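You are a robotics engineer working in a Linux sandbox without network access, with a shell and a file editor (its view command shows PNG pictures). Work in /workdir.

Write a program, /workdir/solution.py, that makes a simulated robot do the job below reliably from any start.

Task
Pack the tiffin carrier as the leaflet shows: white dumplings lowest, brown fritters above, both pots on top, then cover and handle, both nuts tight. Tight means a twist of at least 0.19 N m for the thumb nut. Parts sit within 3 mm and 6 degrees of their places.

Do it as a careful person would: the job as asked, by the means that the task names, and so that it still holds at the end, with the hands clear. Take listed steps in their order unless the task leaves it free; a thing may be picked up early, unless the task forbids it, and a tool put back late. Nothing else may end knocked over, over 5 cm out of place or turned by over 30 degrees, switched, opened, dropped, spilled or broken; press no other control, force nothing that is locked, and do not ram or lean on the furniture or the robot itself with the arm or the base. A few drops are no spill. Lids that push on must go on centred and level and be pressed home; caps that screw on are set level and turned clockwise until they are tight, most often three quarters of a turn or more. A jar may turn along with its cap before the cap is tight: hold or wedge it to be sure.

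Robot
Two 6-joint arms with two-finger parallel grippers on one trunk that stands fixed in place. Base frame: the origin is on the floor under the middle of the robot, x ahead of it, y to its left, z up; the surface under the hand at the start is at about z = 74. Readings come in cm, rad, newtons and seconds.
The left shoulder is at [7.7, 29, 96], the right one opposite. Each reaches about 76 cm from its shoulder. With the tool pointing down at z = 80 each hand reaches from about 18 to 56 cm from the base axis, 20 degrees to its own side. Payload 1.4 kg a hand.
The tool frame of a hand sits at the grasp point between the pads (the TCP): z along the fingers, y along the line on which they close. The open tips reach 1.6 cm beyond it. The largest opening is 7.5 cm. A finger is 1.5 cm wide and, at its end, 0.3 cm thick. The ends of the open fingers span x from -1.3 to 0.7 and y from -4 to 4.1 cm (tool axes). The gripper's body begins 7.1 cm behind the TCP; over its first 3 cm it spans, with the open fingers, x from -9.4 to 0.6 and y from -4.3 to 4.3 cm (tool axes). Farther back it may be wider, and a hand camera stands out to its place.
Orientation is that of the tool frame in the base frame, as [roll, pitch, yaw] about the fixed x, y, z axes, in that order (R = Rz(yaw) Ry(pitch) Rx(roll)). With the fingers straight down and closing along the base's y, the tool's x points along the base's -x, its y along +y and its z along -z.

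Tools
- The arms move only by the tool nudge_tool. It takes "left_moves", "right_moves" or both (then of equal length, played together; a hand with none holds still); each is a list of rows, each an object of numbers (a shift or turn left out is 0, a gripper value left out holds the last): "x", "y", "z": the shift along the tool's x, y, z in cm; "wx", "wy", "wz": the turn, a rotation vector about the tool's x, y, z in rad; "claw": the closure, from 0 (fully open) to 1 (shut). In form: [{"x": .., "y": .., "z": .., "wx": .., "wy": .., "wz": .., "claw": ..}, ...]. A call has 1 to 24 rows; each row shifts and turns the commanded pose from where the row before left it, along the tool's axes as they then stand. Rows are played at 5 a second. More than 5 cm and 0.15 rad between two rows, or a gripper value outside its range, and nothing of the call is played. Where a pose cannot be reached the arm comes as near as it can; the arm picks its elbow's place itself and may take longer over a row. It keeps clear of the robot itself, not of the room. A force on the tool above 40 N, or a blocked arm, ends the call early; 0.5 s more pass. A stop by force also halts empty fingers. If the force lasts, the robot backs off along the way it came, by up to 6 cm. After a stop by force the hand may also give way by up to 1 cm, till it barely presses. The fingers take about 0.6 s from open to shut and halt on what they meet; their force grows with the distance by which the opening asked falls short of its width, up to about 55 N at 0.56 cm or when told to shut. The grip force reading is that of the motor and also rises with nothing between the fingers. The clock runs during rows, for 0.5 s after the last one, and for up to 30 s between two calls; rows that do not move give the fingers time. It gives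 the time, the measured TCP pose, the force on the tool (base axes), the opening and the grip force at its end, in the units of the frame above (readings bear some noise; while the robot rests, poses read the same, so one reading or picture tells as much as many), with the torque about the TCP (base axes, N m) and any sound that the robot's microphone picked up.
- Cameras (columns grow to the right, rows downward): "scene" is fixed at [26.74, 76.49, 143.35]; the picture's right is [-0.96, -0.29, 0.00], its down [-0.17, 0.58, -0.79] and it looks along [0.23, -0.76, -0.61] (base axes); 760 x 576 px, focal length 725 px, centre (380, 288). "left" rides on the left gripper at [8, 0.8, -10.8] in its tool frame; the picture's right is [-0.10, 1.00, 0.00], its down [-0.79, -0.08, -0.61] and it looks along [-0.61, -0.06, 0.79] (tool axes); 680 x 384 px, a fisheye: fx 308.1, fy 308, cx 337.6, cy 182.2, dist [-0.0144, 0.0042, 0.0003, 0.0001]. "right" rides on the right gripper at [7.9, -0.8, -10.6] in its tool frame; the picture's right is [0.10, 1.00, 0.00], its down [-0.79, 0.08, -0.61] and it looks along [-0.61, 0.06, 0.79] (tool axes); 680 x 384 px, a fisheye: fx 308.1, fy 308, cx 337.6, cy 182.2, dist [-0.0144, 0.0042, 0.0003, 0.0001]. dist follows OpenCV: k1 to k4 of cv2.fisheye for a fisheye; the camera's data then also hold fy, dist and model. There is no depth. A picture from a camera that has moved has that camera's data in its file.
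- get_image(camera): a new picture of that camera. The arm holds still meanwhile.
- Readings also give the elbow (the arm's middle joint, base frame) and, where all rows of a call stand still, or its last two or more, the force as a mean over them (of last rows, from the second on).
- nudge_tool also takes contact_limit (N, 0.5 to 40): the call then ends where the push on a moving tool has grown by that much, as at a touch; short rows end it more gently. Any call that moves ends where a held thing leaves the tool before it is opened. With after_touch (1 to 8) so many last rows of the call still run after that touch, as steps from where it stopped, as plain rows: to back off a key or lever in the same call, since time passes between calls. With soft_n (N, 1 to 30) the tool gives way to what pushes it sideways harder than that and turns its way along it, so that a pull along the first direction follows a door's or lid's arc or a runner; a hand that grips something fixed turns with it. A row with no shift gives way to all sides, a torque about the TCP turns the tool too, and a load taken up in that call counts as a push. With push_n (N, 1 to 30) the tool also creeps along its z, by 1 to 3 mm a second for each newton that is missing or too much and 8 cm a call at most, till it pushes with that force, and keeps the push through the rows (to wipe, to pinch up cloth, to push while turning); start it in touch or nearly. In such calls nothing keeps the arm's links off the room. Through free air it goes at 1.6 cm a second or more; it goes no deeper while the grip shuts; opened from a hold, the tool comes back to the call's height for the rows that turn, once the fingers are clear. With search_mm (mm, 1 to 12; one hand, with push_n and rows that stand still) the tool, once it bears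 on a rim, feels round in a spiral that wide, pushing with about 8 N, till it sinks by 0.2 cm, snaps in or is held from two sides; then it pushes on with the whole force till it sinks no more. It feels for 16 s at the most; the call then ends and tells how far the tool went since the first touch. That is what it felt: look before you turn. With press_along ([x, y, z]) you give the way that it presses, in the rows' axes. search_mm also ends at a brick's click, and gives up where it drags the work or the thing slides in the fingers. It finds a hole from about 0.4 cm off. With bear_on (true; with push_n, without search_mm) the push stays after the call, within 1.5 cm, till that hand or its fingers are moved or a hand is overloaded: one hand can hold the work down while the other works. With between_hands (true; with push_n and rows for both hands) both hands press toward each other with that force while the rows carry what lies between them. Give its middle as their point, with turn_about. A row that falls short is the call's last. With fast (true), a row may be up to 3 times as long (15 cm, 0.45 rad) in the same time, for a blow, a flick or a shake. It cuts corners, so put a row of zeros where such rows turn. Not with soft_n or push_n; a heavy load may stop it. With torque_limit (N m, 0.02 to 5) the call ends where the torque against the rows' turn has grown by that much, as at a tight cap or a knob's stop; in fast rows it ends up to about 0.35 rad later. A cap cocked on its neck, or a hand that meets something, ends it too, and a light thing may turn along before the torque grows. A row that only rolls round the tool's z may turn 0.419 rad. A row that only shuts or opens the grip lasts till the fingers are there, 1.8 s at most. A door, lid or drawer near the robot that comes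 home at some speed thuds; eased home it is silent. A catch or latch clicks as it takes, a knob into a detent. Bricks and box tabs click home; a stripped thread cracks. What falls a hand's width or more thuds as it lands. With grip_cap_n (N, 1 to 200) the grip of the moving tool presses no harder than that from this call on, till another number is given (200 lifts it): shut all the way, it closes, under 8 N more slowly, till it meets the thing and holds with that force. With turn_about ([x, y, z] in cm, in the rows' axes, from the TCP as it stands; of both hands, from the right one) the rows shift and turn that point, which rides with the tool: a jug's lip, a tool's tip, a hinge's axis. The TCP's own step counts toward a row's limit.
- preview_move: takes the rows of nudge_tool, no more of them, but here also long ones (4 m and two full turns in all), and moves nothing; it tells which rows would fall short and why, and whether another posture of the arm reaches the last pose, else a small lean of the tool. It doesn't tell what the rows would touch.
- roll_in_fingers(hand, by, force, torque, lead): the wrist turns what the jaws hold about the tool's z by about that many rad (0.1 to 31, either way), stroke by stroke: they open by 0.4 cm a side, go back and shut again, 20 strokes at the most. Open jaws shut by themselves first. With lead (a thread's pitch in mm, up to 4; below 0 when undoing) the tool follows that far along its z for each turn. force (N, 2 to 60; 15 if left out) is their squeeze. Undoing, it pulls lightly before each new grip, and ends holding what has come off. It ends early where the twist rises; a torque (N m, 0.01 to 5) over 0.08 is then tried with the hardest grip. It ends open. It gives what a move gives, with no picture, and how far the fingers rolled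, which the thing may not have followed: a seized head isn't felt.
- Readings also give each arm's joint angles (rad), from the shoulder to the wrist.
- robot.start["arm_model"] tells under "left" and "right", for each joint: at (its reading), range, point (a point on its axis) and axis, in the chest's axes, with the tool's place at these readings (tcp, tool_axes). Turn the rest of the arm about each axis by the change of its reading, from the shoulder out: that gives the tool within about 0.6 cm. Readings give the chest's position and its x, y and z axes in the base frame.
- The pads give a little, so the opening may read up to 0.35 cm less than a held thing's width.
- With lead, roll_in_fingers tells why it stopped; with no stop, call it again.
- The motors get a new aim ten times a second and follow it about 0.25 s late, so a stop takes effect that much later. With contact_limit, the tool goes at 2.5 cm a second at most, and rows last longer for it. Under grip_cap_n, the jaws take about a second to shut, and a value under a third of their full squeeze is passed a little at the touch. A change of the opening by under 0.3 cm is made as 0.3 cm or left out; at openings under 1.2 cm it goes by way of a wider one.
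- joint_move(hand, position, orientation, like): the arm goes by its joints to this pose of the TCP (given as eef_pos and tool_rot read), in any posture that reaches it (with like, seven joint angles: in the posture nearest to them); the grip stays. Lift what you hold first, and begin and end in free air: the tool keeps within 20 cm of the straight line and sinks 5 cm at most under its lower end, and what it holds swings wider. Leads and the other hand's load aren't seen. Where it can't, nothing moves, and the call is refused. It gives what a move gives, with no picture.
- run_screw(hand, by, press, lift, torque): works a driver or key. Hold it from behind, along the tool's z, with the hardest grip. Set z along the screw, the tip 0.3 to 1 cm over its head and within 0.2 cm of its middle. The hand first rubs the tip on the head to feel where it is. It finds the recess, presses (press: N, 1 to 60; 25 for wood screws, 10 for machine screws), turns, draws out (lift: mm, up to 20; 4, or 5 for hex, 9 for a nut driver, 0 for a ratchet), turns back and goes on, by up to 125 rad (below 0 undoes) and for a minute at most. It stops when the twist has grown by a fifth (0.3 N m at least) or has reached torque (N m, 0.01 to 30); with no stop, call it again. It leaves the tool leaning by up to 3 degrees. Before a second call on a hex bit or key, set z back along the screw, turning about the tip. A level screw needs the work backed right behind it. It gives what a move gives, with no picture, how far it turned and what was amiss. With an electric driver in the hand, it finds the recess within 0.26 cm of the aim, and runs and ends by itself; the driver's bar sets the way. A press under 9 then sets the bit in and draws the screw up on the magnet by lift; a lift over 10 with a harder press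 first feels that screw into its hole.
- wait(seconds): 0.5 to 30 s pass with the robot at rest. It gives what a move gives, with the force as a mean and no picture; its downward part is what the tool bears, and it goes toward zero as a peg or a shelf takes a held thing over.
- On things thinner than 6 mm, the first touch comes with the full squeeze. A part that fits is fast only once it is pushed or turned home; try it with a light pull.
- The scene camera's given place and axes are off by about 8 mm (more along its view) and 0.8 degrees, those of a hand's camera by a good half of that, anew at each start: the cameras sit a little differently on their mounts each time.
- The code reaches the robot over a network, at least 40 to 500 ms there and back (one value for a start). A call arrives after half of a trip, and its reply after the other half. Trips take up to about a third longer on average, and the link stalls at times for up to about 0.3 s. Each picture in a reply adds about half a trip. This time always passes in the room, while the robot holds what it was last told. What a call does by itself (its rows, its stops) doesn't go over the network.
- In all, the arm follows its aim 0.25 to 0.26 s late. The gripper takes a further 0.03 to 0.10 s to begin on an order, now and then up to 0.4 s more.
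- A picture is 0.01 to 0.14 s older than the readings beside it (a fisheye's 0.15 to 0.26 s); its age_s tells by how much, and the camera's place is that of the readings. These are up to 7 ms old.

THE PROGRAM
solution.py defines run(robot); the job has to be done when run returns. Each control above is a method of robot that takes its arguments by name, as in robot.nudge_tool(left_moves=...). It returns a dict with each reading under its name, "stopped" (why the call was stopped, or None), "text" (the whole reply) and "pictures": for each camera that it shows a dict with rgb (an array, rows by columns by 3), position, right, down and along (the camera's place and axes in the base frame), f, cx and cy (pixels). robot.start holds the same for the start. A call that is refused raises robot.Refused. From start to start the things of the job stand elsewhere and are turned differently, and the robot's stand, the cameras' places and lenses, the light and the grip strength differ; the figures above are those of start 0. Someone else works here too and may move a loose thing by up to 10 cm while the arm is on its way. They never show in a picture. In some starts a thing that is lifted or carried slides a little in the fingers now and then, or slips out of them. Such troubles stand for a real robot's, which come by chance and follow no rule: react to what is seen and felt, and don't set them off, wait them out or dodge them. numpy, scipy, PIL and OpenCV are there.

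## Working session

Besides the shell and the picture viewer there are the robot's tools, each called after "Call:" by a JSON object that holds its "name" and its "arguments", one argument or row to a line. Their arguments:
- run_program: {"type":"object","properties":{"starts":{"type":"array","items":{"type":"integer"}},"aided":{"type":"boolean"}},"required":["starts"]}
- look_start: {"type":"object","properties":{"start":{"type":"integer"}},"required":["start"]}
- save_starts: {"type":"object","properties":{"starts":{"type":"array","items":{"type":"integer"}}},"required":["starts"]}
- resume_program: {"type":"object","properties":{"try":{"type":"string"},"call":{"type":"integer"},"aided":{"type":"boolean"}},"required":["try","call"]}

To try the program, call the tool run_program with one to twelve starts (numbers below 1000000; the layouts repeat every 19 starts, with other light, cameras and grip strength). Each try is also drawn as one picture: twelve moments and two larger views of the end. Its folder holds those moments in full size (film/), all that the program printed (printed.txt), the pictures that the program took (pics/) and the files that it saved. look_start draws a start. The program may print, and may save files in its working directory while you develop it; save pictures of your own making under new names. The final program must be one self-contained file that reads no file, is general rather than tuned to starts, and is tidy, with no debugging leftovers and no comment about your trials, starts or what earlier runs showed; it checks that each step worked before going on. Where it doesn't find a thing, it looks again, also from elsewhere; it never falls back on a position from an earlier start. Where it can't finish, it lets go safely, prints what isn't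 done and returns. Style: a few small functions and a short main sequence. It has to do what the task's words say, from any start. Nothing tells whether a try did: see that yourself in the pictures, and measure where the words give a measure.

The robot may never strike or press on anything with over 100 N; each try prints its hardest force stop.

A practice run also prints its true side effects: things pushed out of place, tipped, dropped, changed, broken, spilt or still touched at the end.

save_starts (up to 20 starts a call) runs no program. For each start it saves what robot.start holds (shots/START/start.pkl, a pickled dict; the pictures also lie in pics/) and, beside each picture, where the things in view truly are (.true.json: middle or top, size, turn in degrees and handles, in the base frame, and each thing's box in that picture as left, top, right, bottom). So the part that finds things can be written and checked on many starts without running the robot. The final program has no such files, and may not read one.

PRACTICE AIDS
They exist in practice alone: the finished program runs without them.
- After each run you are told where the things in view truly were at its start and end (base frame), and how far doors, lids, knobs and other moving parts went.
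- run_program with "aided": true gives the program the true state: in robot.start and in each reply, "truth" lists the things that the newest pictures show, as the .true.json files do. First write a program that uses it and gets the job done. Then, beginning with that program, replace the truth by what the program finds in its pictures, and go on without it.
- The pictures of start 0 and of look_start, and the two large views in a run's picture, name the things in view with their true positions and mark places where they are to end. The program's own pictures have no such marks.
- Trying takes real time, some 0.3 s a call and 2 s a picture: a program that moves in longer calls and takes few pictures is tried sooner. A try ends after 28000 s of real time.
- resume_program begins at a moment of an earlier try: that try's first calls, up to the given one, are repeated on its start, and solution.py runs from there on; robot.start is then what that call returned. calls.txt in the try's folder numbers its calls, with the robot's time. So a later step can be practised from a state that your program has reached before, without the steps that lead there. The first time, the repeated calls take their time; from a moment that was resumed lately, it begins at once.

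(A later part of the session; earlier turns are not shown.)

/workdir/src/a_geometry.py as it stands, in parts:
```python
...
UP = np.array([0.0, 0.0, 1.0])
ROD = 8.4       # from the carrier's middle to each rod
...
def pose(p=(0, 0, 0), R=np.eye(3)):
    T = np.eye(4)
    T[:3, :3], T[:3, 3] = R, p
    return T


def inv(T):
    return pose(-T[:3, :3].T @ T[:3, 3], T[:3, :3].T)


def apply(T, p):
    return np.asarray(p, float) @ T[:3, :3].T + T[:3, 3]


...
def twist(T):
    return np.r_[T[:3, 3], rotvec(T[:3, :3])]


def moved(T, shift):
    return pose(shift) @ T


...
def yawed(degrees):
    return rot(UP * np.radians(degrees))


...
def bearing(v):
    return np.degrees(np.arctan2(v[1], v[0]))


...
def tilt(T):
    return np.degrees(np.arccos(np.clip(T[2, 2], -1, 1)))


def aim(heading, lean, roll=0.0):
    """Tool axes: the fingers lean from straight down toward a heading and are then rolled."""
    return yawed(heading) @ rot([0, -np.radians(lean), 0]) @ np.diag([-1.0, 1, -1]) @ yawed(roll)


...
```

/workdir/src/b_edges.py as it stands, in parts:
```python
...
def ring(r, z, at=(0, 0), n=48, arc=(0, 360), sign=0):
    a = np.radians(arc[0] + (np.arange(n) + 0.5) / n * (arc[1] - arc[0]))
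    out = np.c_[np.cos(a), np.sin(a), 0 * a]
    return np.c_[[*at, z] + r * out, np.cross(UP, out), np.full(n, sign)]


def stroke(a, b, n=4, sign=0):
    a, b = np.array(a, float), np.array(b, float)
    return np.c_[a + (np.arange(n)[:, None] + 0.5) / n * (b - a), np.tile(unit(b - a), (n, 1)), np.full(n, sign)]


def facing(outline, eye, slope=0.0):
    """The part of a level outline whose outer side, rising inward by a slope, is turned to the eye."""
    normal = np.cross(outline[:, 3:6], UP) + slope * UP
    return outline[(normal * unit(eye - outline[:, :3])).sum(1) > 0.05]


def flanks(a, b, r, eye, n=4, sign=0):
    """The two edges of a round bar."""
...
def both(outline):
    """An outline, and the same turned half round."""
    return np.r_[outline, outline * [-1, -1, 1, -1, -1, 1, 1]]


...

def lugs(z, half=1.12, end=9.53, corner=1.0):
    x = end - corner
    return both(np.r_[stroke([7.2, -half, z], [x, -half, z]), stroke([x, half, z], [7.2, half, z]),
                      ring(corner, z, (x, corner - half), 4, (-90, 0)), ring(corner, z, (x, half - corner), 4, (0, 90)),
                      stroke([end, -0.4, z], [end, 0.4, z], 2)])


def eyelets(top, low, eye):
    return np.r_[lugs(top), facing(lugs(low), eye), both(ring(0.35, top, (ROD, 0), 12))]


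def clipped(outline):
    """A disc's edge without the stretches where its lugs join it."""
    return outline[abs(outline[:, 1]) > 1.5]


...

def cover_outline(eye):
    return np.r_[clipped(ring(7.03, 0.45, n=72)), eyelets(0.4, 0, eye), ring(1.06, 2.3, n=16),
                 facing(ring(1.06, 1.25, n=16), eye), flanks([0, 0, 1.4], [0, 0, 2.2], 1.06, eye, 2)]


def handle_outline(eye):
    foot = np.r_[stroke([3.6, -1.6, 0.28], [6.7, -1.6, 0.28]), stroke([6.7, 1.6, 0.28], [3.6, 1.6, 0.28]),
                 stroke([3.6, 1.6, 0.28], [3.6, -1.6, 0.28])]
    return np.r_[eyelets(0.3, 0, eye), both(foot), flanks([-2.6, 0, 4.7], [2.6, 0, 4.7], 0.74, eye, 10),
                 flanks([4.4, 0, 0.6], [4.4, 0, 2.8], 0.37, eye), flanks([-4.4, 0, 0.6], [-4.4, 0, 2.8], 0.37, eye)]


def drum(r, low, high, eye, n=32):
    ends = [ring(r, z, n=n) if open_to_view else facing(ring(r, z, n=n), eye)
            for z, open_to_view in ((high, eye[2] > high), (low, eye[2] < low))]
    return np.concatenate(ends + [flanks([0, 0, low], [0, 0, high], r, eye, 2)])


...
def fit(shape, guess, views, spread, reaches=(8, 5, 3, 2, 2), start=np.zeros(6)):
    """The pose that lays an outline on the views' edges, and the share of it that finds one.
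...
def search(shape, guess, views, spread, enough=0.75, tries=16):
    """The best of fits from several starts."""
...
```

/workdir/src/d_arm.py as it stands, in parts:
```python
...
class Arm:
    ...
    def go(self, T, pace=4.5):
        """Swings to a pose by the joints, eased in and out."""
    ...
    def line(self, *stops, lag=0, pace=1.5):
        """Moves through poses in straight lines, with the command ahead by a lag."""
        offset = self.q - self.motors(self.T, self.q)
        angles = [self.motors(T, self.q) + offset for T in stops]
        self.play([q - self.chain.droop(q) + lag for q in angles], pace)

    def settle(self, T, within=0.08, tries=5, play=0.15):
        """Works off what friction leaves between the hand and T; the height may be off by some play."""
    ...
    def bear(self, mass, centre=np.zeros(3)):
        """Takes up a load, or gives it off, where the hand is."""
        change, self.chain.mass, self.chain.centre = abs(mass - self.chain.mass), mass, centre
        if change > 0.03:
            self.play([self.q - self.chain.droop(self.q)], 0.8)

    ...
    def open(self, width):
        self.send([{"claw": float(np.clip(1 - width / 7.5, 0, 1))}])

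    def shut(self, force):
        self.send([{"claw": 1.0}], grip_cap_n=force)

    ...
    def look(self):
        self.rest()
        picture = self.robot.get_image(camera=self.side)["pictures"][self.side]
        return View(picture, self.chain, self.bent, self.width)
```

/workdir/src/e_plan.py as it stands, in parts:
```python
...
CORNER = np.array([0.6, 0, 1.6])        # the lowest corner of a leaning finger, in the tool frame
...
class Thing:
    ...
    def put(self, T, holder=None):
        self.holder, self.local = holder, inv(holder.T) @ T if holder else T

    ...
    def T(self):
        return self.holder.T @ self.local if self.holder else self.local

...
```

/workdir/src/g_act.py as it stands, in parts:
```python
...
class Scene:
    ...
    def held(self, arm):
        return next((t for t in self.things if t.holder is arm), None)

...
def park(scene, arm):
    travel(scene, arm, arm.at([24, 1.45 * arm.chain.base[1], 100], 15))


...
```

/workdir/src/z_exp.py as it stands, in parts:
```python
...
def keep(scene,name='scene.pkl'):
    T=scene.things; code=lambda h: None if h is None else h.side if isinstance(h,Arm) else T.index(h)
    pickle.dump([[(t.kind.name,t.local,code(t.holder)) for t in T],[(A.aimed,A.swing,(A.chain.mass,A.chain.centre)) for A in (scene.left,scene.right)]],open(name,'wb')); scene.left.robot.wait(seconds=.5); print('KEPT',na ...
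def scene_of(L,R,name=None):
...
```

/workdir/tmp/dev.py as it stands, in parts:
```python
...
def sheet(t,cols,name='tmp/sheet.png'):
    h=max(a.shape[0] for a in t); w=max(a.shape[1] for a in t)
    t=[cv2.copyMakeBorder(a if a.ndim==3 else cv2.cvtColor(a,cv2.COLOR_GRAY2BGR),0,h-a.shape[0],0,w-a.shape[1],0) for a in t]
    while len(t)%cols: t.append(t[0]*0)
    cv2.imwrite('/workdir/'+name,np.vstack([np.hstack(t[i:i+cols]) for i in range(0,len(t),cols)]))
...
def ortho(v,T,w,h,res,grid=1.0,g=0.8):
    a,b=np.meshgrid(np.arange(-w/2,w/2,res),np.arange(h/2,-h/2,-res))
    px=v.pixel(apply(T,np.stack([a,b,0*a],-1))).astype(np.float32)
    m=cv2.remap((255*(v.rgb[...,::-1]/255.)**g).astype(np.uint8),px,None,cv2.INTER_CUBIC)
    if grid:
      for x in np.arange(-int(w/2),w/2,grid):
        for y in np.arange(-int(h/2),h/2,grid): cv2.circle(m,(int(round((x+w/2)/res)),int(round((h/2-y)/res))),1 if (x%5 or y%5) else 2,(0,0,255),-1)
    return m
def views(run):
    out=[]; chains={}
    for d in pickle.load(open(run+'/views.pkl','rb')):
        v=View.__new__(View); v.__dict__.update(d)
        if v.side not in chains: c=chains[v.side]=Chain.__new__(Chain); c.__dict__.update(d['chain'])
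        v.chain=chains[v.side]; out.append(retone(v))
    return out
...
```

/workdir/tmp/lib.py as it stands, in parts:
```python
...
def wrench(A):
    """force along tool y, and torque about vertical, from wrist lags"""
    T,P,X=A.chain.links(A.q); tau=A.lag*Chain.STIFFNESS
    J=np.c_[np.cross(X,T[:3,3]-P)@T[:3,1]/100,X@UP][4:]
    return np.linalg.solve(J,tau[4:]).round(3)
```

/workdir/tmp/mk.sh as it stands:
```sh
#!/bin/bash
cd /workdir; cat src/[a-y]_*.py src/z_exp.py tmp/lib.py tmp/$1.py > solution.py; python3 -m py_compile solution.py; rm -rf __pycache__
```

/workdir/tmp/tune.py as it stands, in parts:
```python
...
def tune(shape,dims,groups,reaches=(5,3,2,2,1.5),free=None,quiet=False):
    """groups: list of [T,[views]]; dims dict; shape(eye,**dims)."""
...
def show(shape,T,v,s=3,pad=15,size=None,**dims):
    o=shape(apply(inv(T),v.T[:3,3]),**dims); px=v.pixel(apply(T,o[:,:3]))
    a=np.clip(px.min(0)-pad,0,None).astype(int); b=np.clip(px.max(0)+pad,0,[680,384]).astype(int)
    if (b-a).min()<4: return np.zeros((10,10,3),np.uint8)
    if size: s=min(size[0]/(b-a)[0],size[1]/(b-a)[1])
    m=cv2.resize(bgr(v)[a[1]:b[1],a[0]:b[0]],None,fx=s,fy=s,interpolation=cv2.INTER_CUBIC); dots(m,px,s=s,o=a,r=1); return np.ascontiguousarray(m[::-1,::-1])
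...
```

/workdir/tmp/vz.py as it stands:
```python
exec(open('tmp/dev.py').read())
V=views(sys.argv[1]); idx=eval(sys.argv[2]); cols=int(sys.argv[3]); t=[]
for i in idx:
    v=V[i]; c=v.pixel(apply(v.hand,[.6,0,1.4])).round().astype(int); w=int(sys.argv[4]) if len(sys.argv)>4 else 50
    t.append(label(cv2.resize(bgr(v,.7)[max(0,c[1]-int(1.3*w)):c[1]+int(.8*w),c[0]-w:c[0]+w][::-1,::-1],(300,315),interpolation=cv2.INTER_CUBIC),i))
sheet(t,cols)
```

View /workdir/tmp/sheet.png

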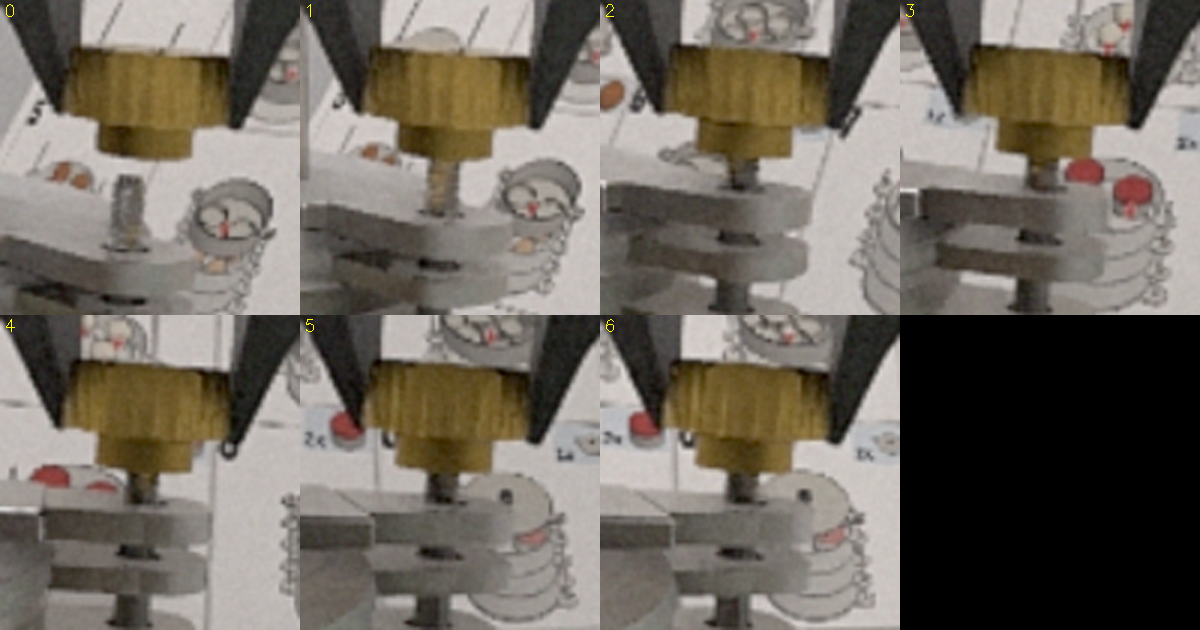

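```bash
cd /workdir; cat > tmp/x14.py <<'EOF'

SHOW=['nut']; NEAR=25
def main(robot,L,R):
    sc=scene_of(L,R,'030_start0/s7.pkl'); C=sc.carrier; nut=sc.held(R)
    rod=min([apply(C.T,[x,0,15.8]) for x in(ROD,-ROD)],key=lambda p:p[1]); print('rod',rod)
    R.bear(0); R.open(3.8); R.line(moved(R.T,2*UP)); nut.put(nut.T,C); park(sc,L)
    def hand(h,z=0): return pose(rod+z*UP,yawed(h))@pose([.6,0,.4],aim(0,64))@pose(-CORNER)
    def st(tag,h): print(R.robot.n,tag,(R.T[:3,3]-hand(h)[:3,3]).round(2),'head',round(bearing(R.T[:3,2])-h,1),'lag',np.degrees(R.lag).round(1),wrench(R),R.width)
    hi,lo=55,-25
    R.go(hand(lo,2)); R.line(hand(lo,.3))
    for k in range(14):
        R.line(*[hand(h,.3) for h in np.linspace(lo,hi,12)[1:]]); R.settle(hand(hi,.2),.2,3,.1)
        R.shut(8); st(f'--{k} shut',hi); 
        if k%2==0: R.look()
        for a,b in ((hi,15),(15,lo)):
            R.line(*[hand(h,.2) for h in np.linspace(a,b,7)[1:]]); st('  turn',b)
        R.open(3.8)
    keep(sc,'s8.pkl')
EOF
tmp/mk.sh x14
```

```text
(no output)
```

Call:
{"name": "resume_program", "arguments": {
  "try": "030_start0",
  "call": 293,
  "aided": true
}}

```text
start 0: the program ran to its end; ended at 577 s after 104 calls; force stops 0; side effects: carrier handle is still touched; picture: runs/031_start0/film.png
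truly, at the start (base frame, cm): tiffin carrier middle [65.3, -10.2, 82.5], turned -83.0 degrees; four-well tier middle [70.2, 28.3, 77.4], turned -128.0 degrees; rice dumpling middle [50.7, 2.0, 76.4], turned 171.0 degrees; rice dumpling middle [48.7, -6.4, 76.4], turned -90.0 degrees; rice dumpling middle [51.7, -13.1, 76.4], turned 3.0 degrees; rice dumpling middle [48.7, -19.2, 76.4], turned -90.0 degrees; four-well tier middle [46.2, 24.5, 77.5], turned -86.0 degrees; unniyappam fritter middle [39.7, 1.5, 76.4], turned 55.0 degrees; unniyappam fritter middle [42.3, -6.4, 76.4], turned -90.0 degrees; unniyappam fritter middle [42.3, -12.8, 76.4], turned -90.0 degrees; unniyappam fritter middle [39.7, -18.2, 76.4], turned 85.0 degrees; two-well tier middle [67.1, -50.5, 77.5], turned -131.0 degrees; chutney pot middle [68.8, 9.4, 77.0], turned -74.0 degrees; chutney pot middle [58.3, 5.4, 76.5], turned -28.0 degrees; carrier cover middle [42.8, -45.3, 76.4], turned 105.0 degrees; carrying handle middle [60.1, -30.3, 78.0], turned 0.0 degrees
truly, at the end (base frame, cm): tiffin carrier middle [64.8, -10.7, 82.5], turned -89.0 degrees; four-well tier middle [64.7, -10.7, 81.7], turned 91.0 degrees; rice dumpling middle [50.7, 2.0, 76.4], turned 171.0 degrees; rice dumpling middle [48.7, -6.4, 76.4], turned -90.0 degrees; rice dumpling middle [51.7, -13.1, 76.4], turned 3.0 degrees; rice dumpling middle [48.7, -19.2, 76.4], turned -90.0 degrees; four-well tier middle [64.7, -10.7, 77.1], turned -89.0 degrees; unniyappam fritter middle [39.7, 1.5, 76.4], turned 55.0 degrees; unniyappam fritter middle [42.3, -6.4, 76.4], turned -90.0 degrees; unniyappam fritter middle [42.3, -12.8, 76.4], turned -90.0 degrees; unniyappam fritter middle [39.7, -18.2, 76.4], turned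 85.0 degrees; two-well tier middle [64.8, -10.7, 86.3], turned -88.0 degrees; chutney pot middle [68.8, 9.4, 77.0], turned -74.0 degrees; chutney pot middle [58.3, 5.4, 76.5], turned -28.0 degrees; carrier cover middle [64.9, -10.8, 89.8], turned 91.0 degrees; carrying handle middle [64.9, -10.6, 92.2], turned 91.0 degrees
```

```bash
cd /workdir; grep -v ^snap runs/031_start0/out.txt | cut -c1-250 | head -58; python3 tmp/vz.py runs/031_start0 "range(7)" 4
```

```text
rod [ 66.09 -18.11  89.75]
8 --0 shut [-0.06 -0.07  0.27] head 0.3 lag [-0.   0.3  0.2 -0.8 -0.1  0.4] [ 0.71 -0.11] 2.59
11   turn [ 0.07 -0.1   0.3 ] head 0.4 lag [ 0.1  0.   0.1 -0.1  0.6  0.4] [ 0.31 -0.17] 2.59
12   turn [ 0.03 -0.23  0.21] head 0.4 lag [ 0.2  0.4 -1.2  1.8  0.3  1. ] [ 1.27 -0.28] 2.59
16 --1 shut [0.06 0.16 0.03] head 0.3 lag [-0.1  0.   0.6 -0.6 -0.1  0.5] [ 0.83 -0.12] 2.66
17   turn [ 0.24 -0.05  0.12] head 0.2 lag [-0.1 -0.5  0.3  0.5  0.3  0.5] [ 0.5  -0.15] 2.66
18   turn [ 0.08 -0.29  0.01] head 0.5 lag [ 0.4  0.1 -1.   1.6  0.6  1.1] [ 1.25 -0.35] 2.66
22 --2 shut [-0.05  0.05  0.33] head 0.8 lag [-0.   0.2  0.1 -0.7  0.3  0.5] [ 0.56 -0.16] 2.66
25   turn [ 0.29 -0.1   0.34] head 0.3 lag [ 0.1 -0.3 -0.   1.2  0.6  0.5] [ 0.41 -0.19] 2.59
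26   turn [ 0.11 -0.39  0.29] head 0.1 lag [ 0.4  0.4 -1.1  1.8  0.1  0.8] [ 1.2  -0.24] 2.59
30 --3 shut [-0.12 -0.04  0.3 ] head 0.5 lag [ 0.1  0.6 -0.3 -0.3  0.2  0.3] [ 0.38 -0.1 ] 2.66
31   turn [ 0.09 -0.37  0.31] head 0.2 lag [ 0.3  0.1 -0.2  0.4  0.6  0.6] [ 0.47 -0.2 ] 2.66
32   turn [ 0.04 -0.34  0.24] head 0.6 lag [ 0.4  0.6 -1.5  2.   0.6  1.1] [ 1.3  -0.35] 2.62
35 --4 shut [-0.15 -0.03  0.39] head 0.1 lag [ 0.   0.3 -0.2 -0.5 -0.1  0.6] [ 1.05 -0.16] 2.66
38   turn [ 0.22 -0.24  0.32] head 0.1 lag [ 0.2 -0.1 -0.2  1.   0.5  0.3] [ 0.21 -0.13] 2.59
39   turn [ 0.1  -0.41  0.35] head 0.3 lag [ 0.4  0.5 -1.3  1.9  0.3  0.8] [ 0.97 -0.24] 2.59
43 --5 shut [-0.06  0.12  0.29] head 0.5 lag [ 0.1  0.4 -0.1 -0.7  0.1  0.8] [ 1.1  -0.22] 2.66
44   turn [ 0.18 -0.15  0.32] head 0.3 lag [ 0.1 -0.1 -0.1  0.8  0.6  0.3] [ 0.13 -0.14] 2.66
45   turn [ 0.04 -0.43  0.27] head 0.4 lag [ 0.5  0.7 -1.6  2.1  0.5  0.8] [ 0.91 -0.27] 2.66
49 --6 shut [-0.09  0.06  0.36] head 0.4 lag [ 0.1  0.3  0.5 -1.4 -0.   0.8] [ 1.23 -0.21] 2.66
52   turn [ 0.14 -0.2   0.3 ] head 0.4 lag [ 0.2 -0.1  0.1  0.3  0.7  0.5] [ 0.25 -0.18] 2.59
53   turn [ 0.05 -0.51  0.27] head 0.2 lag [ 0.5  0.6 -1.5  1.9  0.4  0.8] [ 0.99 -0.26] 2.59
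57 --7 shut [-0.13  0.08  0.27] head 0.4 lag [ 0.2  0.6 -0.7 -0.2  0.3  0.5] [ 0.61 -0.16] 2.66
58   turn [ 0.14 -0.19  0.32] head 0.5 lag [ 0.2 -0.   0.   0.4  0.8  0.6] [ 0.49 -0.24] 2.66
59   turn [ 0.03 -0.56  0.23] head 0.2 lag [ 0.6  0.6 -1.3  1.5  0.5  0.8] [ 0.9  -0.27] 2.62
63 --8 shut [-0.06  0.08  0.41] head 0.5 lag [ 0.2  0.6 -0.4 -0.2  0.4  0.5] [ 0.42 -0.16] 2.62
66   turn [ 0.16 -0.34  0.37] head 0.7 lag [ 0.5  0.1 -0.4  1.1  1.2  0.7] [ 0.27 -0.28] 2.59
67   turn [ 0.07 -0.6   0.36] head -0.0 lag [ 0.6  0.6 -1.5  2.1  0.1  1. ] [ 1.43 -0.28] 2.59
71 --9 shut [-0.08  0.04  0.07] head 0.6 lag [ 0.2  0.4 -0.5 -0.1  0.5  0.4] [ 0.27 -0.16] 2.62
72   turn [ 0.19 -0.34  0.09] head 0.4 lag [ 0.4 -0.3  0.1  0.5  0.9  0.6] [ 0.35 -0.23] 2.62
73   turn [-0.04 -0.68 -0.02] head 0.2 lag [ 0.7  0.6 -1.9  2.1  0.7  1. ] [ 1.11 -0.34] 2.62
77 --10 shut [-0.12  0.01  0.23] head 0.9 lag [ 0.2  0.4 -0.2 -1.2  0.4  0.9] [ 1.08 -0.27] 2.62
80   turn [ 0.26 -0.33  0.28] head 0.0 lag [ 0.3 -0.2 -0.3  1.4  0.5  0.4] [ 0.34 -0.15] 2.59
81   turn [-0.01 -0.82  0.18] head -0.1 lag [ 0.8  0.7 -1.9  2.1  0.3  1.2] [ 1.62 -0.36] 2.59
86 --11 shut [-0.2   0.04  0.05] head 0.8 lag [ 0.4  0.4 -0.3 -1.   0.7  0.9] [ 0.74 -0.29] 2.59
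87   turn [ 0.15 -0.44 -0.03] head 0.4 lag [ 0.5 -0.3 -0.4  1.1  1.   0.6] [ 0.31 -0.25] 2.62
88   turn [-0.12 -0.93  0.02] head -0.0 lag [ 0.9  0.9 -2.5  2.5  0.5  1.2] [ 1.51 -0.38] 2.62
92 --12 shut [-0.12  0.07  0.37] head 0.7 lag [ 0.3  0.6 -0.6 -0.4  0.8  0.6] [ 0.31 -0.23] 2.53
95   turn [ 0.3  -0.46  0.33] head 0.5 lag [ 0.6 -0.2 -0.2  1.3  1.2  0.9] [ 0.67 -0.34] 2.53
96   turn [ 0.04 -1.07  0.28] head -0.1 lag [ 1.   1.  -2.4  2.9  0.4  1. ] [ 1.32 -0.32] 2.56
100 --13 shut [-0.15  0.04  0.25] head 0.8 lag [ 0.4  0.7 -0.8 -0.4  0.9  0.6] [ 0.31 -0.24] 2.56
101   turn [ 0.28 -0.52  0.3 ] head 0.2 lag [ 0.6 -0.1 -0.3  1.4  0.9  0.8] [ 0.67 -0.28] 2.56
102   turn [-0.04 -1.3   0.19] head -0.7 lag [ 1.2  0.9 -1.9  1.8  0.2  0.9] [ 1.27 -0.28] 2.56
KEPT s8.pkl at call 104
```

View /workdir/tmp/sheet.png

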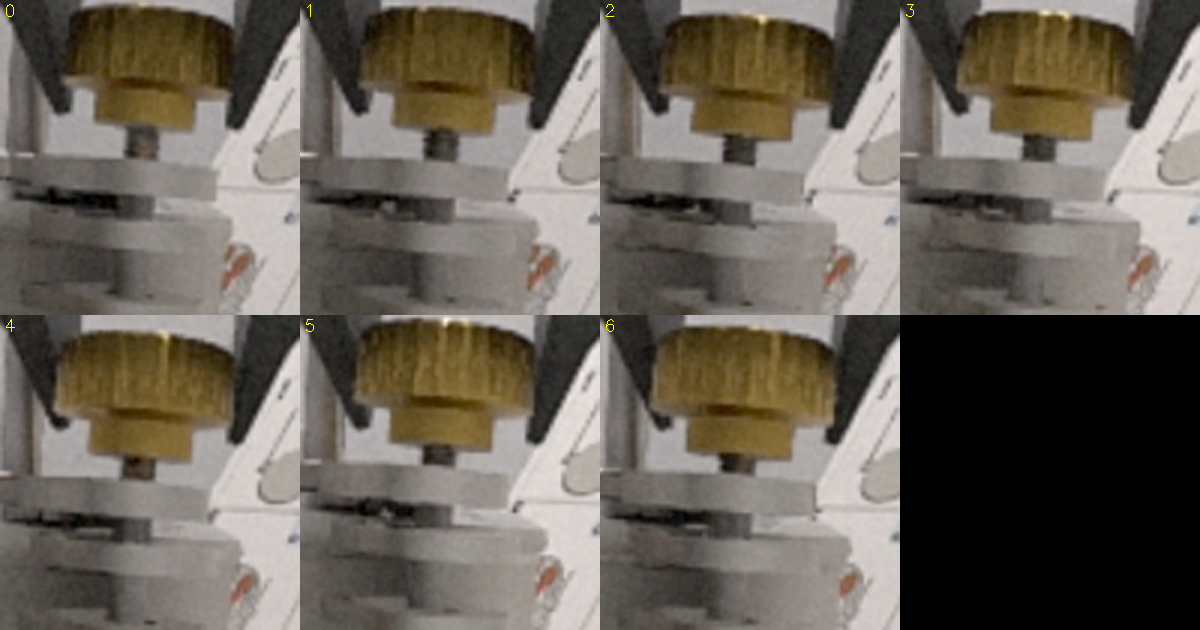

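```bash
cd /workdir; cat > tmp/t28.py <<'EOF'
exec(open('tmp/dev.py').read())
V=views('runs/029_start0'); D,E=pickle.load(open('runs/029_start0/s6.pkl','rb')); C=[T for n,T,h in D if n=='carrier'][0]
t=[]
for v in (V[2],V[4]):
    T,sh=search(handle_outline,C@pose([0,0,15.4]),[v],[.2,.2,.2,1,1,1]); print(twist(inv(C)@T),sh)
    m=ortho(v,T@pose([0,0,2],np.c_[[1,0,0],[0,0,1],[0,-1,0]]),22,9,.015,1.0,.7); t.append(m)
sheet(t,1)
EOF
python3 tmp/t28.py
```

```text
[ 0.12 -0.05 15.5  -0.    0.   -0.  ] 0.556390977443609
[ 0.15 -0.05 15.48  0.   -0.01  0.  ] 0.5481481481481482
```

View /workdir/tmp/sheet.png

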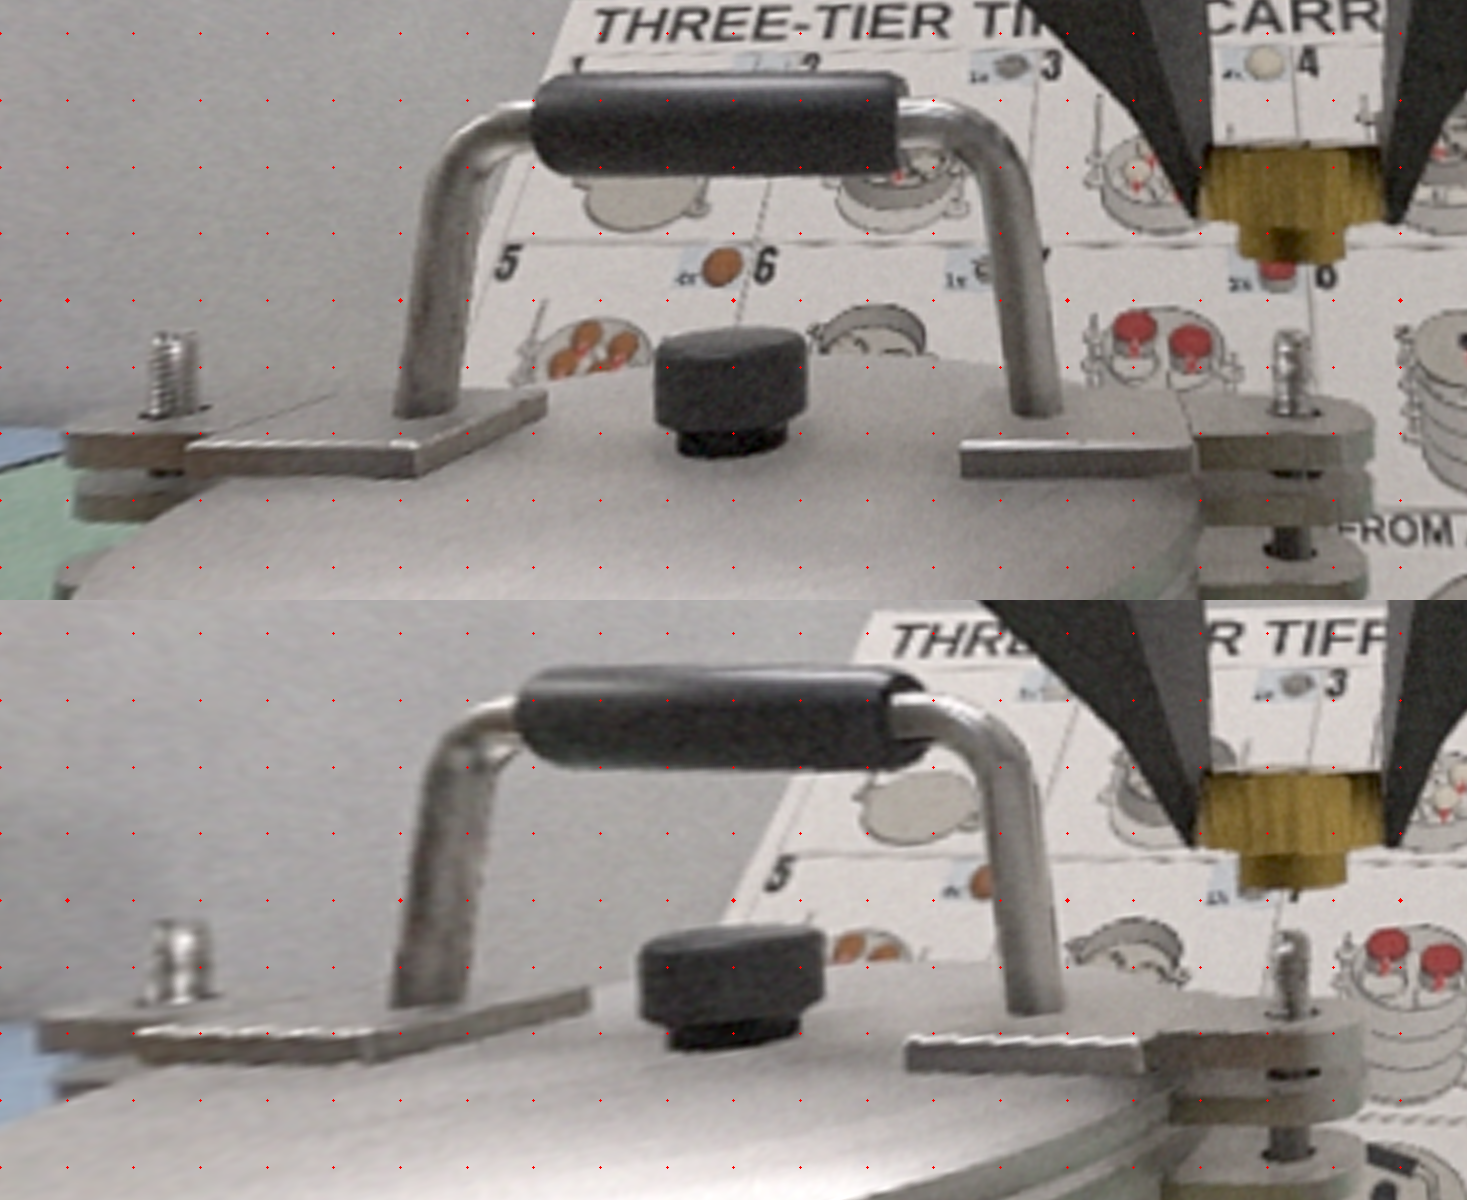

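```bash
cd /workdir; cat tmp/tune.py; for r in 019 023 027; do grep -c ^snap runs/${r}_start0/out.txt; done; grep -B1 -E "(refit|hold) cover" runs/019_start0/out.txt | cut -c1-150
```

```text
exec(open('tmp/dev.py').read())
def tune(shape,dims,groups,reaches=(5,3,2,2,1.5),free=None,quiet=False):
    """groups: list of [T,[views]]; dims dict; shape(eye,**dims)."""
    keys=list(free if free is not None else dims); dims=dict(dims)
    for r in reaches:
        obs=[]
        for g,(T,vs) in enumerate(groups):
            for v in vs:
                if not hasattr(v,'mask') or v.mask is None: v.mask=v.clear()
                eye=apply(inv(T),v.T[:3,3]); o=shape(eye,**dims)
                if not len(o): continue
                P=apply(T,o[:,:3]); at,n,off,w=edges(v,P,o[:,3:6]@T[:3,:3].T,o[:,6],r)
                ok=(sample(v.mask,at[None])[0]>0)&(w>1.5)
                if ok.sum()<4: continue
                cols=np.zeros((len(o),len(keys)+6*len(groups)))
                for j,k in enumerate(keys):
                    o2=shape(eye,**{**dims,k:dims[k]+1e-5})
                    if len(o2)==len(o): cols[:,j]=((v.pixel(apply(T,o2[:,:3]))-at)*n).sum(1)/1e-5
                for j in range(6): cols[:,len(keys)+6*g+j]=((v.pixel(apply(T@step(np.eye(6)[j]*1e-5),o[:,:3]))-at)*n).sum(1)/1e-5
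                obs.append((cols[ok],off[ok]))
        J=np.concatenate([o[0] for o in obs]); y=np.concatenate([o[1] for o in obs]); x=np.zeros(J.shape[1])
        for _ in range(10):
            w=1/(1+((y-J@x)/(r/4))**2); A=J.T@(J*w[:,None])+np.eye(len(x))*3; x=np.linalg.solve(A,J.T@(w*y))
        for j,k in enumerate(keys): dims[k]+=x[j]
        for g in range(len(groups)): groups[g][0]=groups[g][0]@step(x[len(keys)+6*g:][:6])
    sd=np.sqrt(np.diag(np.linalg.inv(A)))*.5
    if not quiet: print({k:(round(float(dims[k]),3),round(float(s),3)) for k,s in zip(keys,sd)},'med',np.median(abs(y-J@x)).round(2),len(y))
    return dims
def show(shape,T,v,s=3,pad=15,size=None,**dims):
    o=shape(apply(inv(T),v.T[:3,3]),**dims); px=v.pixel(apply(T,o[:,:3]))
    a=np.clip(px.min(0)-pad,0,None).astype(int); b=np.clip(px.max(0)+pad,0,[680,384]).astype(int)
    if (b-a).min()<4: return np.zeros((10,10,3),np.uint8)
    if size: s=min(size[0]/(b-a)[0],size[1]/(b-a)[1])
    m=cv2.resize(bgr(v)[a[1]:b[1],a[0]:b[0]],None,fx=s,fy=s,interpolation=cv2.INTER_CUBIC); dots(m,px,s=s,o=a,r=1); return np.ascontiguousarray(m[::-1,::-1])
def old():
    ch,V,W,X,P=pickle.load(open('tmp/cal0.pkl','rb')); return [retone(v) for v in V+W+X]
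def close(A,p,d=32,e=.3): return [v for v in A if norm(v.T[:3,3]-p)<d and unit(v.T[:3,3]-p)[2]>e and sample(v.clear(),v.pixel(np.array(p,float))[None,None])[0,0]]
30
11
9
snap 24 call 136 pick right [ 40.85 -45.83  83.12] w 4.48 [('carrier c', [42.8, -45.3, 76.4], 105.0, 0)]
   refit cover [ 42.86 -45.15  75.01] by [ 0.13 -0.09 -0.19 -0.57 -0.44 -0.04] 0.95
--
snap 25 call 144 check_hold right [ 42.   -45.26  81.38] w 2.05 [('carrier c', [42.6, -45.2, 79.8], 105.0, 1)]
   refit cover [ 42.7  -44.93  78.56] by [ 0.05 -0.06  0.08 -0.21 -0.28 -1.73] 0.7
--
snap 26 call 146 check_hold right [ 54.62 -11.3   96.28] w 2.05 [('carrier c', [55.2, -11.3, 94.7], 98.0, 1)]
   refit cover [ 55.29 -11.11  93.44] by [ 0.    0.02  0.01  0.11 -0.12  0.4 ] 0.71
snap 27 call 149 thread right [ 64.68 -10.13  95.1 ] w 2.05 [('tiffin ca', [65.2, -9.9, 82.5], -86.0, 0), ('two-well ', [65.1, -9.9, 86.3], -85.0, 0),
   refit cover [65.38 -9.94 92.26] by [-0.01 -0.   -0.02  0.07  0.15 -0.24] 0.7
```

```bash
cd /workdir; cat > tmp/t29.py <<'EOF'
exec(open('tmp/tune.py').read())
V19,V23,V27,V29,V24=[views(f'runs/0{r}_start0') for r in (19,23,27,29,24)]
def cov(eye,r=7.03,z=.45,r2=7.03,lt=.4,ll=0.01,kr=1.06,kt=2.3,kl=1.25,hole=.35,half=1.12,end=9.53):
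    return np.r_[clipped(ring(r,z,n=72)),facing(clipped(ring(r2,0,n=72)),eye),lugs(lt,half,end),facing(lugs(ll,half,end),eye),both(ring(hole,lt,(ROD,0),12)),ring(kr,kt,n=16),facing(ring(kr,kl,n=16),eye),flanks([0,0,1.4],[0,0,2.2],kr,eye,2)]
G=[[pose([42.86,-45.15,75.1],yawed(105)),[V19[24]]],[pose([42.7,-44.93,78.56],yawed(103.5)),[V19[25]]],[pose([55.29,-11.11,93.44],yawed(98)),[V19[26]]],[pose([65.38,-9.94,92.26],yawed(96)),[V19[27]]],[pose([65.3,-10,88.6],yawed(95)),[V24[0]]],[pose([65.3,-10,88.6],yawed(95)),[V27[0]]]]
for g in G: g[0],sh=search(cover_outline,g[0],g[1],[.3,.3,.3,2,2,2]); print(g[0][:3,3],round(tilt(g[0]),1),sh)
d=tune(cov,dict(r=7.03,z=.45,r2=7.03,lt=.4,ll=0.01,kr=1.06,kt=2.3,kl=1.25,hole=.35,half=1.12,end=9.53),G)
for g in G: print(g[0][:3,3],round(tilt(g[0]),1),fit(lambda e:cov(e,**d),g[0],g[1],[.1]*3+[1]*3,(2,2))[1])
sheet([show(cov,g[0],g[1][0],size=(900,400),**d) for g in G[:5:2]+G[1:2]],2)
EOF
python3 tmp/t29.py
```

```text
[ 42.86 -45.15  75.01] 0.8 0.9463087248322147
[ 42.61 -44.98  78.48] 0.9 0.7
[ 55.28 -11.11  93.45] 0.4 0.7241379310344828
[65.37 -9.94 92.26] 0.1 0.7034482758620689
[ 65.44 -10.06  88.75] 0.3 0.8181818181818182
[65.36 -9.83 88.55] 0.4 0.7960526315789473
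{'r': (7.0, 0.006), 'z': (0.473, 0.009), 'r2': (7.029, 0.01), 'lt': (0.313, 0.01), 'll': (-0.087, 0.011), 'kr': (1.035, 0.008), 'kt': (2.265, 0.011), 'kl': (1.192, 0.012), 'hole': (0.375, 0.005), 'half': (1.087, 0.008), 'end': (9.521, 0.011)} med 0.2 976
[ 42.8  -45.18  75.1 ] 0.4 0.9426751592356688
[ 42.59 -45.    78.57] 0.9 0.8488372093023255
[ 55.2  -11.16  93.45] 0.5 0.8197674418604651
[ 65.28 -10.    92.28] 0.2 0.8081395348837209
[ 65.39 -10.07  88.85] 0.7 0.8435754189944135
[65.32 -9.83 88.65] 0.6 0.848314606741573
```

View /workdir/tmp/sheet.png

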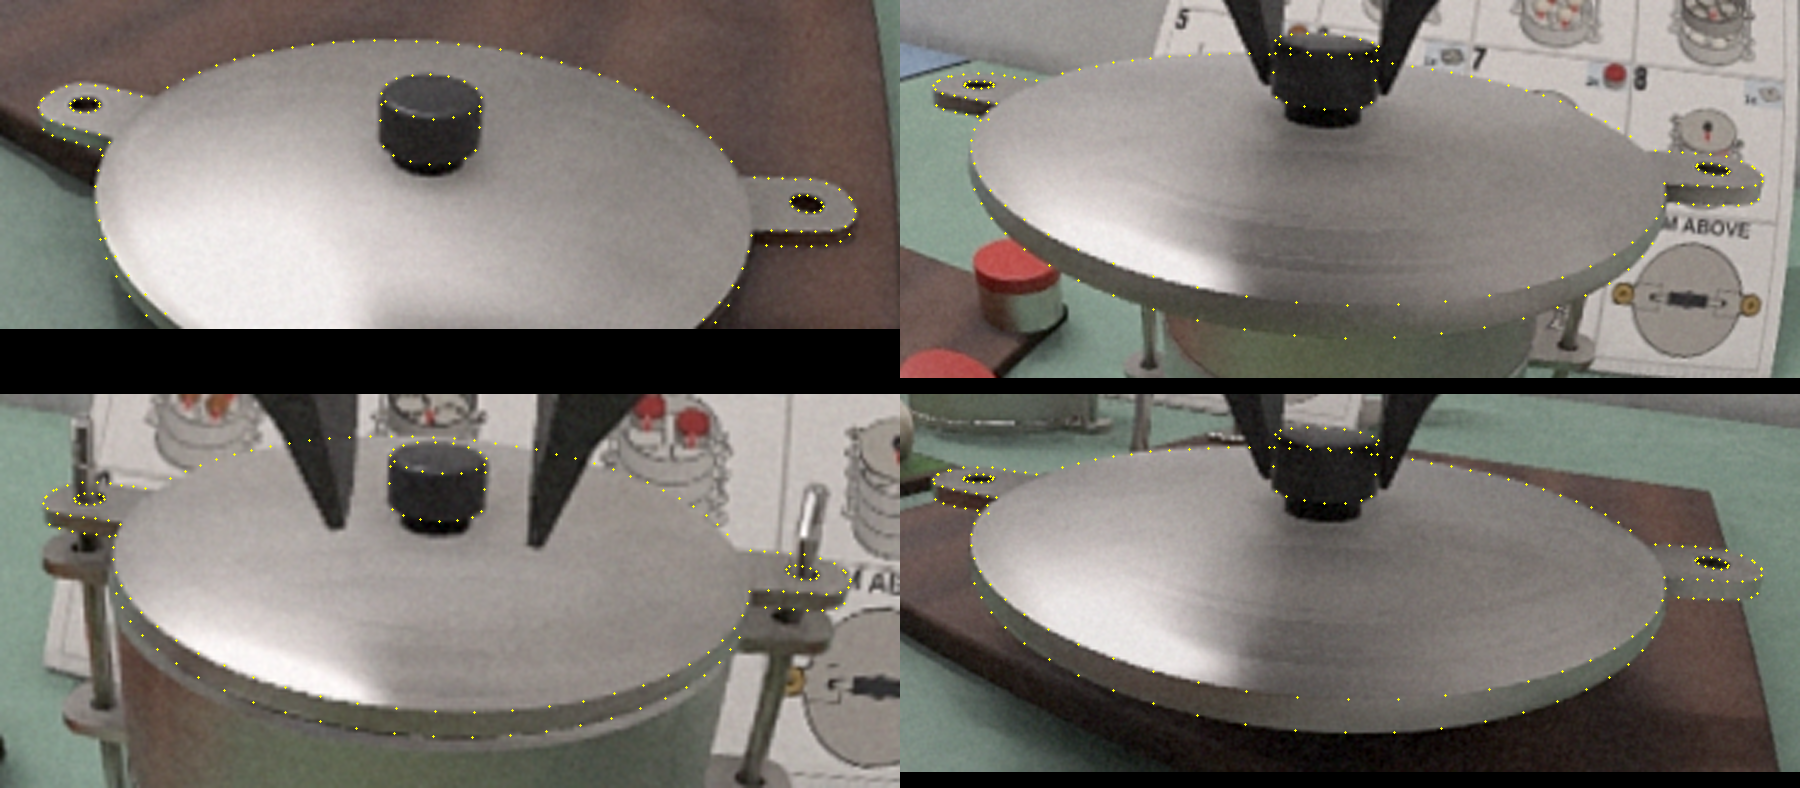

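```bash
cd /workdir; python3 - <<'EOF'
s=open('src/b_edges.py').read()
a=s.index('def cover_outline'); b=s.index('def drum(')
s=s[:a]+'''def cover_outline(eye):
    return np.r_[clipped(ring(7, 0.56, n=72)), facing(clipped(ring(7.03, 0.08, n=72)), eye), eyelets(0.4, 0, eye),
                 ring(1.035, 2.35, n=16), facing(ring(1.035, 1.28, n=16), eye), flanks([0, 0, 1.4], [0, 0, 2.2], 1.05, eye, 2)]


def handle_outline(eye):
    def feet(z):
        return both(np.r_[stroke([3.6, -1.6, z], [6.7, -1.6, z]), stroke([6.7, 1.6, z], [3.6, 1.6, z]),
                          stroke([3.6, 1.6, z], [3.6, -1.6, z])])
    bow = [(4.6, 0.6), (4.4, 2.1), (4.22, 3.6), (3.85, 4.4), (3.1, 4.72)]
    bows = [flanks([s * a, 0, b], [s * c, 0, d], 0.39, eye, 3) for (a, b), (c, d) in zip(bow, bow[1:]) for s in (1, -1)]
    return np.concatenate([eyelets(0.4, 0, eye), feet(0.4), facing(feet(0), eye), *bows,
                           flanks([-2.6, 0, 4.75], [2.6, 0, 4.75], 0.75, eye, 10)])


'''+s[b:]
s=s.replace("def lugs(z, half=1.12, end=9.53, corner=1.0)","def lugs(z, half=1.1, end=9.52, corner=1.0)").replace("both(ring(0.35, top, (ROD, 0), 12))","both(ring(0.37, top, (ROD, 0), 12))")
open('src/b_edges.py','w').write(s)
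EOF
cat > tmp/t29.py <<'EOF'
exec(open('tmp/tune.py').read())
V23,V27,V29,V26=[views(f'runs/0{r}_start0') for r in (23,27,29,26)]
def han(eye,x0=3.6,x1=6.7,w=1.6,ft=.4,lt=.4,ll=.001,a=4.6,c=4.22,e=3.85,f=4.4,r=.39,bz=4.75,br=.75,hole=.37,half=1.1,end=9.52):
    def feet(z): return both(np.r_[stroke([x0, -w, z], [x1, -w, z]), stroke([x1, w, z], [x0, w, z]), stroke([x0, w, z], [x0, -w, z])])
    bow = [(a, 0.6), ((a+c)/2, 2.1), (c, 3.6), (e, f), (3.1, bz-.03)]
    bows = [flanks([s * a, 0, b], [s * c, 0, d], r, eye, 3) for (a, b), (c, d) in zip(bow, bow[1:]) for s in (1, -1)]
    return np.concatenate([lugs(lt,half,end),facing(lugs(ll,half,end),eye),both(ring(hole,lt,(ROD,0),12)), feet(ft), facing(feet(0), eye), *bows, flanks([-2.6, 0, bz], [2.6, 0, bz], br, eye, 10)])
G=[[pose([65.3,-10,89.4],yawed(95)),[v]] for v in (V29[2],V29[4],V27[5])]+[[pose([60.2,-30.25,75.1]),[V27[1]]],[pose([60.38,-30.19,78.55]),[V27[2]]],[pose([55.57,-10.9,93.65],yawed(96)),[V27[3]]],[pose([54.85,-11.18,93.65],yawed(96)),[V26[3]]]]
for g in G: g[0],sh=search(handle_outline,g[0],g[1],[.3,.3,.3,2,2,2]); print(g[0][:3,3],round(tilt(g[0]),1),sh)
import inspect
d=tune(han,{k:p.default for k,p in inspect.signature(han).parameters.items() if k!='eye'},G)
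for g in G: print(g[0][:3,3],round(tilt(g[0]),1),fit(lambda e:han(e,**d),g[0],g[1],[.1]*3+[1]*3,(2,2))[1])
sheet([show(han,g[0],g[1][0],size=(800,450),**d) for g in (G[0],G[2],G[3],G[5])],2)
EOF
python3 tmp/t29.py
```

```text
[65.3  -9.84 89.34] 0.7 0.7344632768361582
[65.22 -9.93 89.39] 0.1 0.7318435754189944
[65.24 -9.86 89.35] 0.8 0.8391608391608392
[ 60.31 -30.26  74.93] 0.8 0.6617647058823529
[ 60.28 -30.02  78.59] 0.2 0.6410256410256411
[ 55.46 -11.04  93.93] 1.1 0.6162790697674418
[ 54.8  -11.24  93.64] 0.4 0.686046511627907
{'x0': (3.614, 0.009), 'x1': (6.702, 0.289), 'w': (1.593, 0.007), 'ft': (0.406, 0.008), 'lt': (0.463, 0.007), 'll': (-0.029, 0.009), 'a': (4.573, 0.01), 'c': (4.191, 0.011), 'e': (3.934, 0.023), 'f': (4.458, 0.021), 'r': (0.377, 0.002), 'bz': (4.783, 0.009), 'br': (0.784, 0.004), 'hole': (0.4, 0.005), 'half': (1.114, 0.006), 'end': (9.527, 0.013)} med 0.22 776
[65.26 -9.84 89.31] 0.1 0.8135593220338984
[65.24 -9.91 89.37] 0.2 0.7877094972067039
[65.26 -9.87 89.3 ] 0.2 0.8251748251748252
[ 60.38 -30.28  74.85] 1.0 0.6617647058823529
[ 60.21 -30.1   78.61] 0.4 0.6538461538461539
[ 55.41 -11.16  94.04] 1.4 0.6976744186046512
[ 54.81 -11.42  93.76] 0.4 0.7619047619047619
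```

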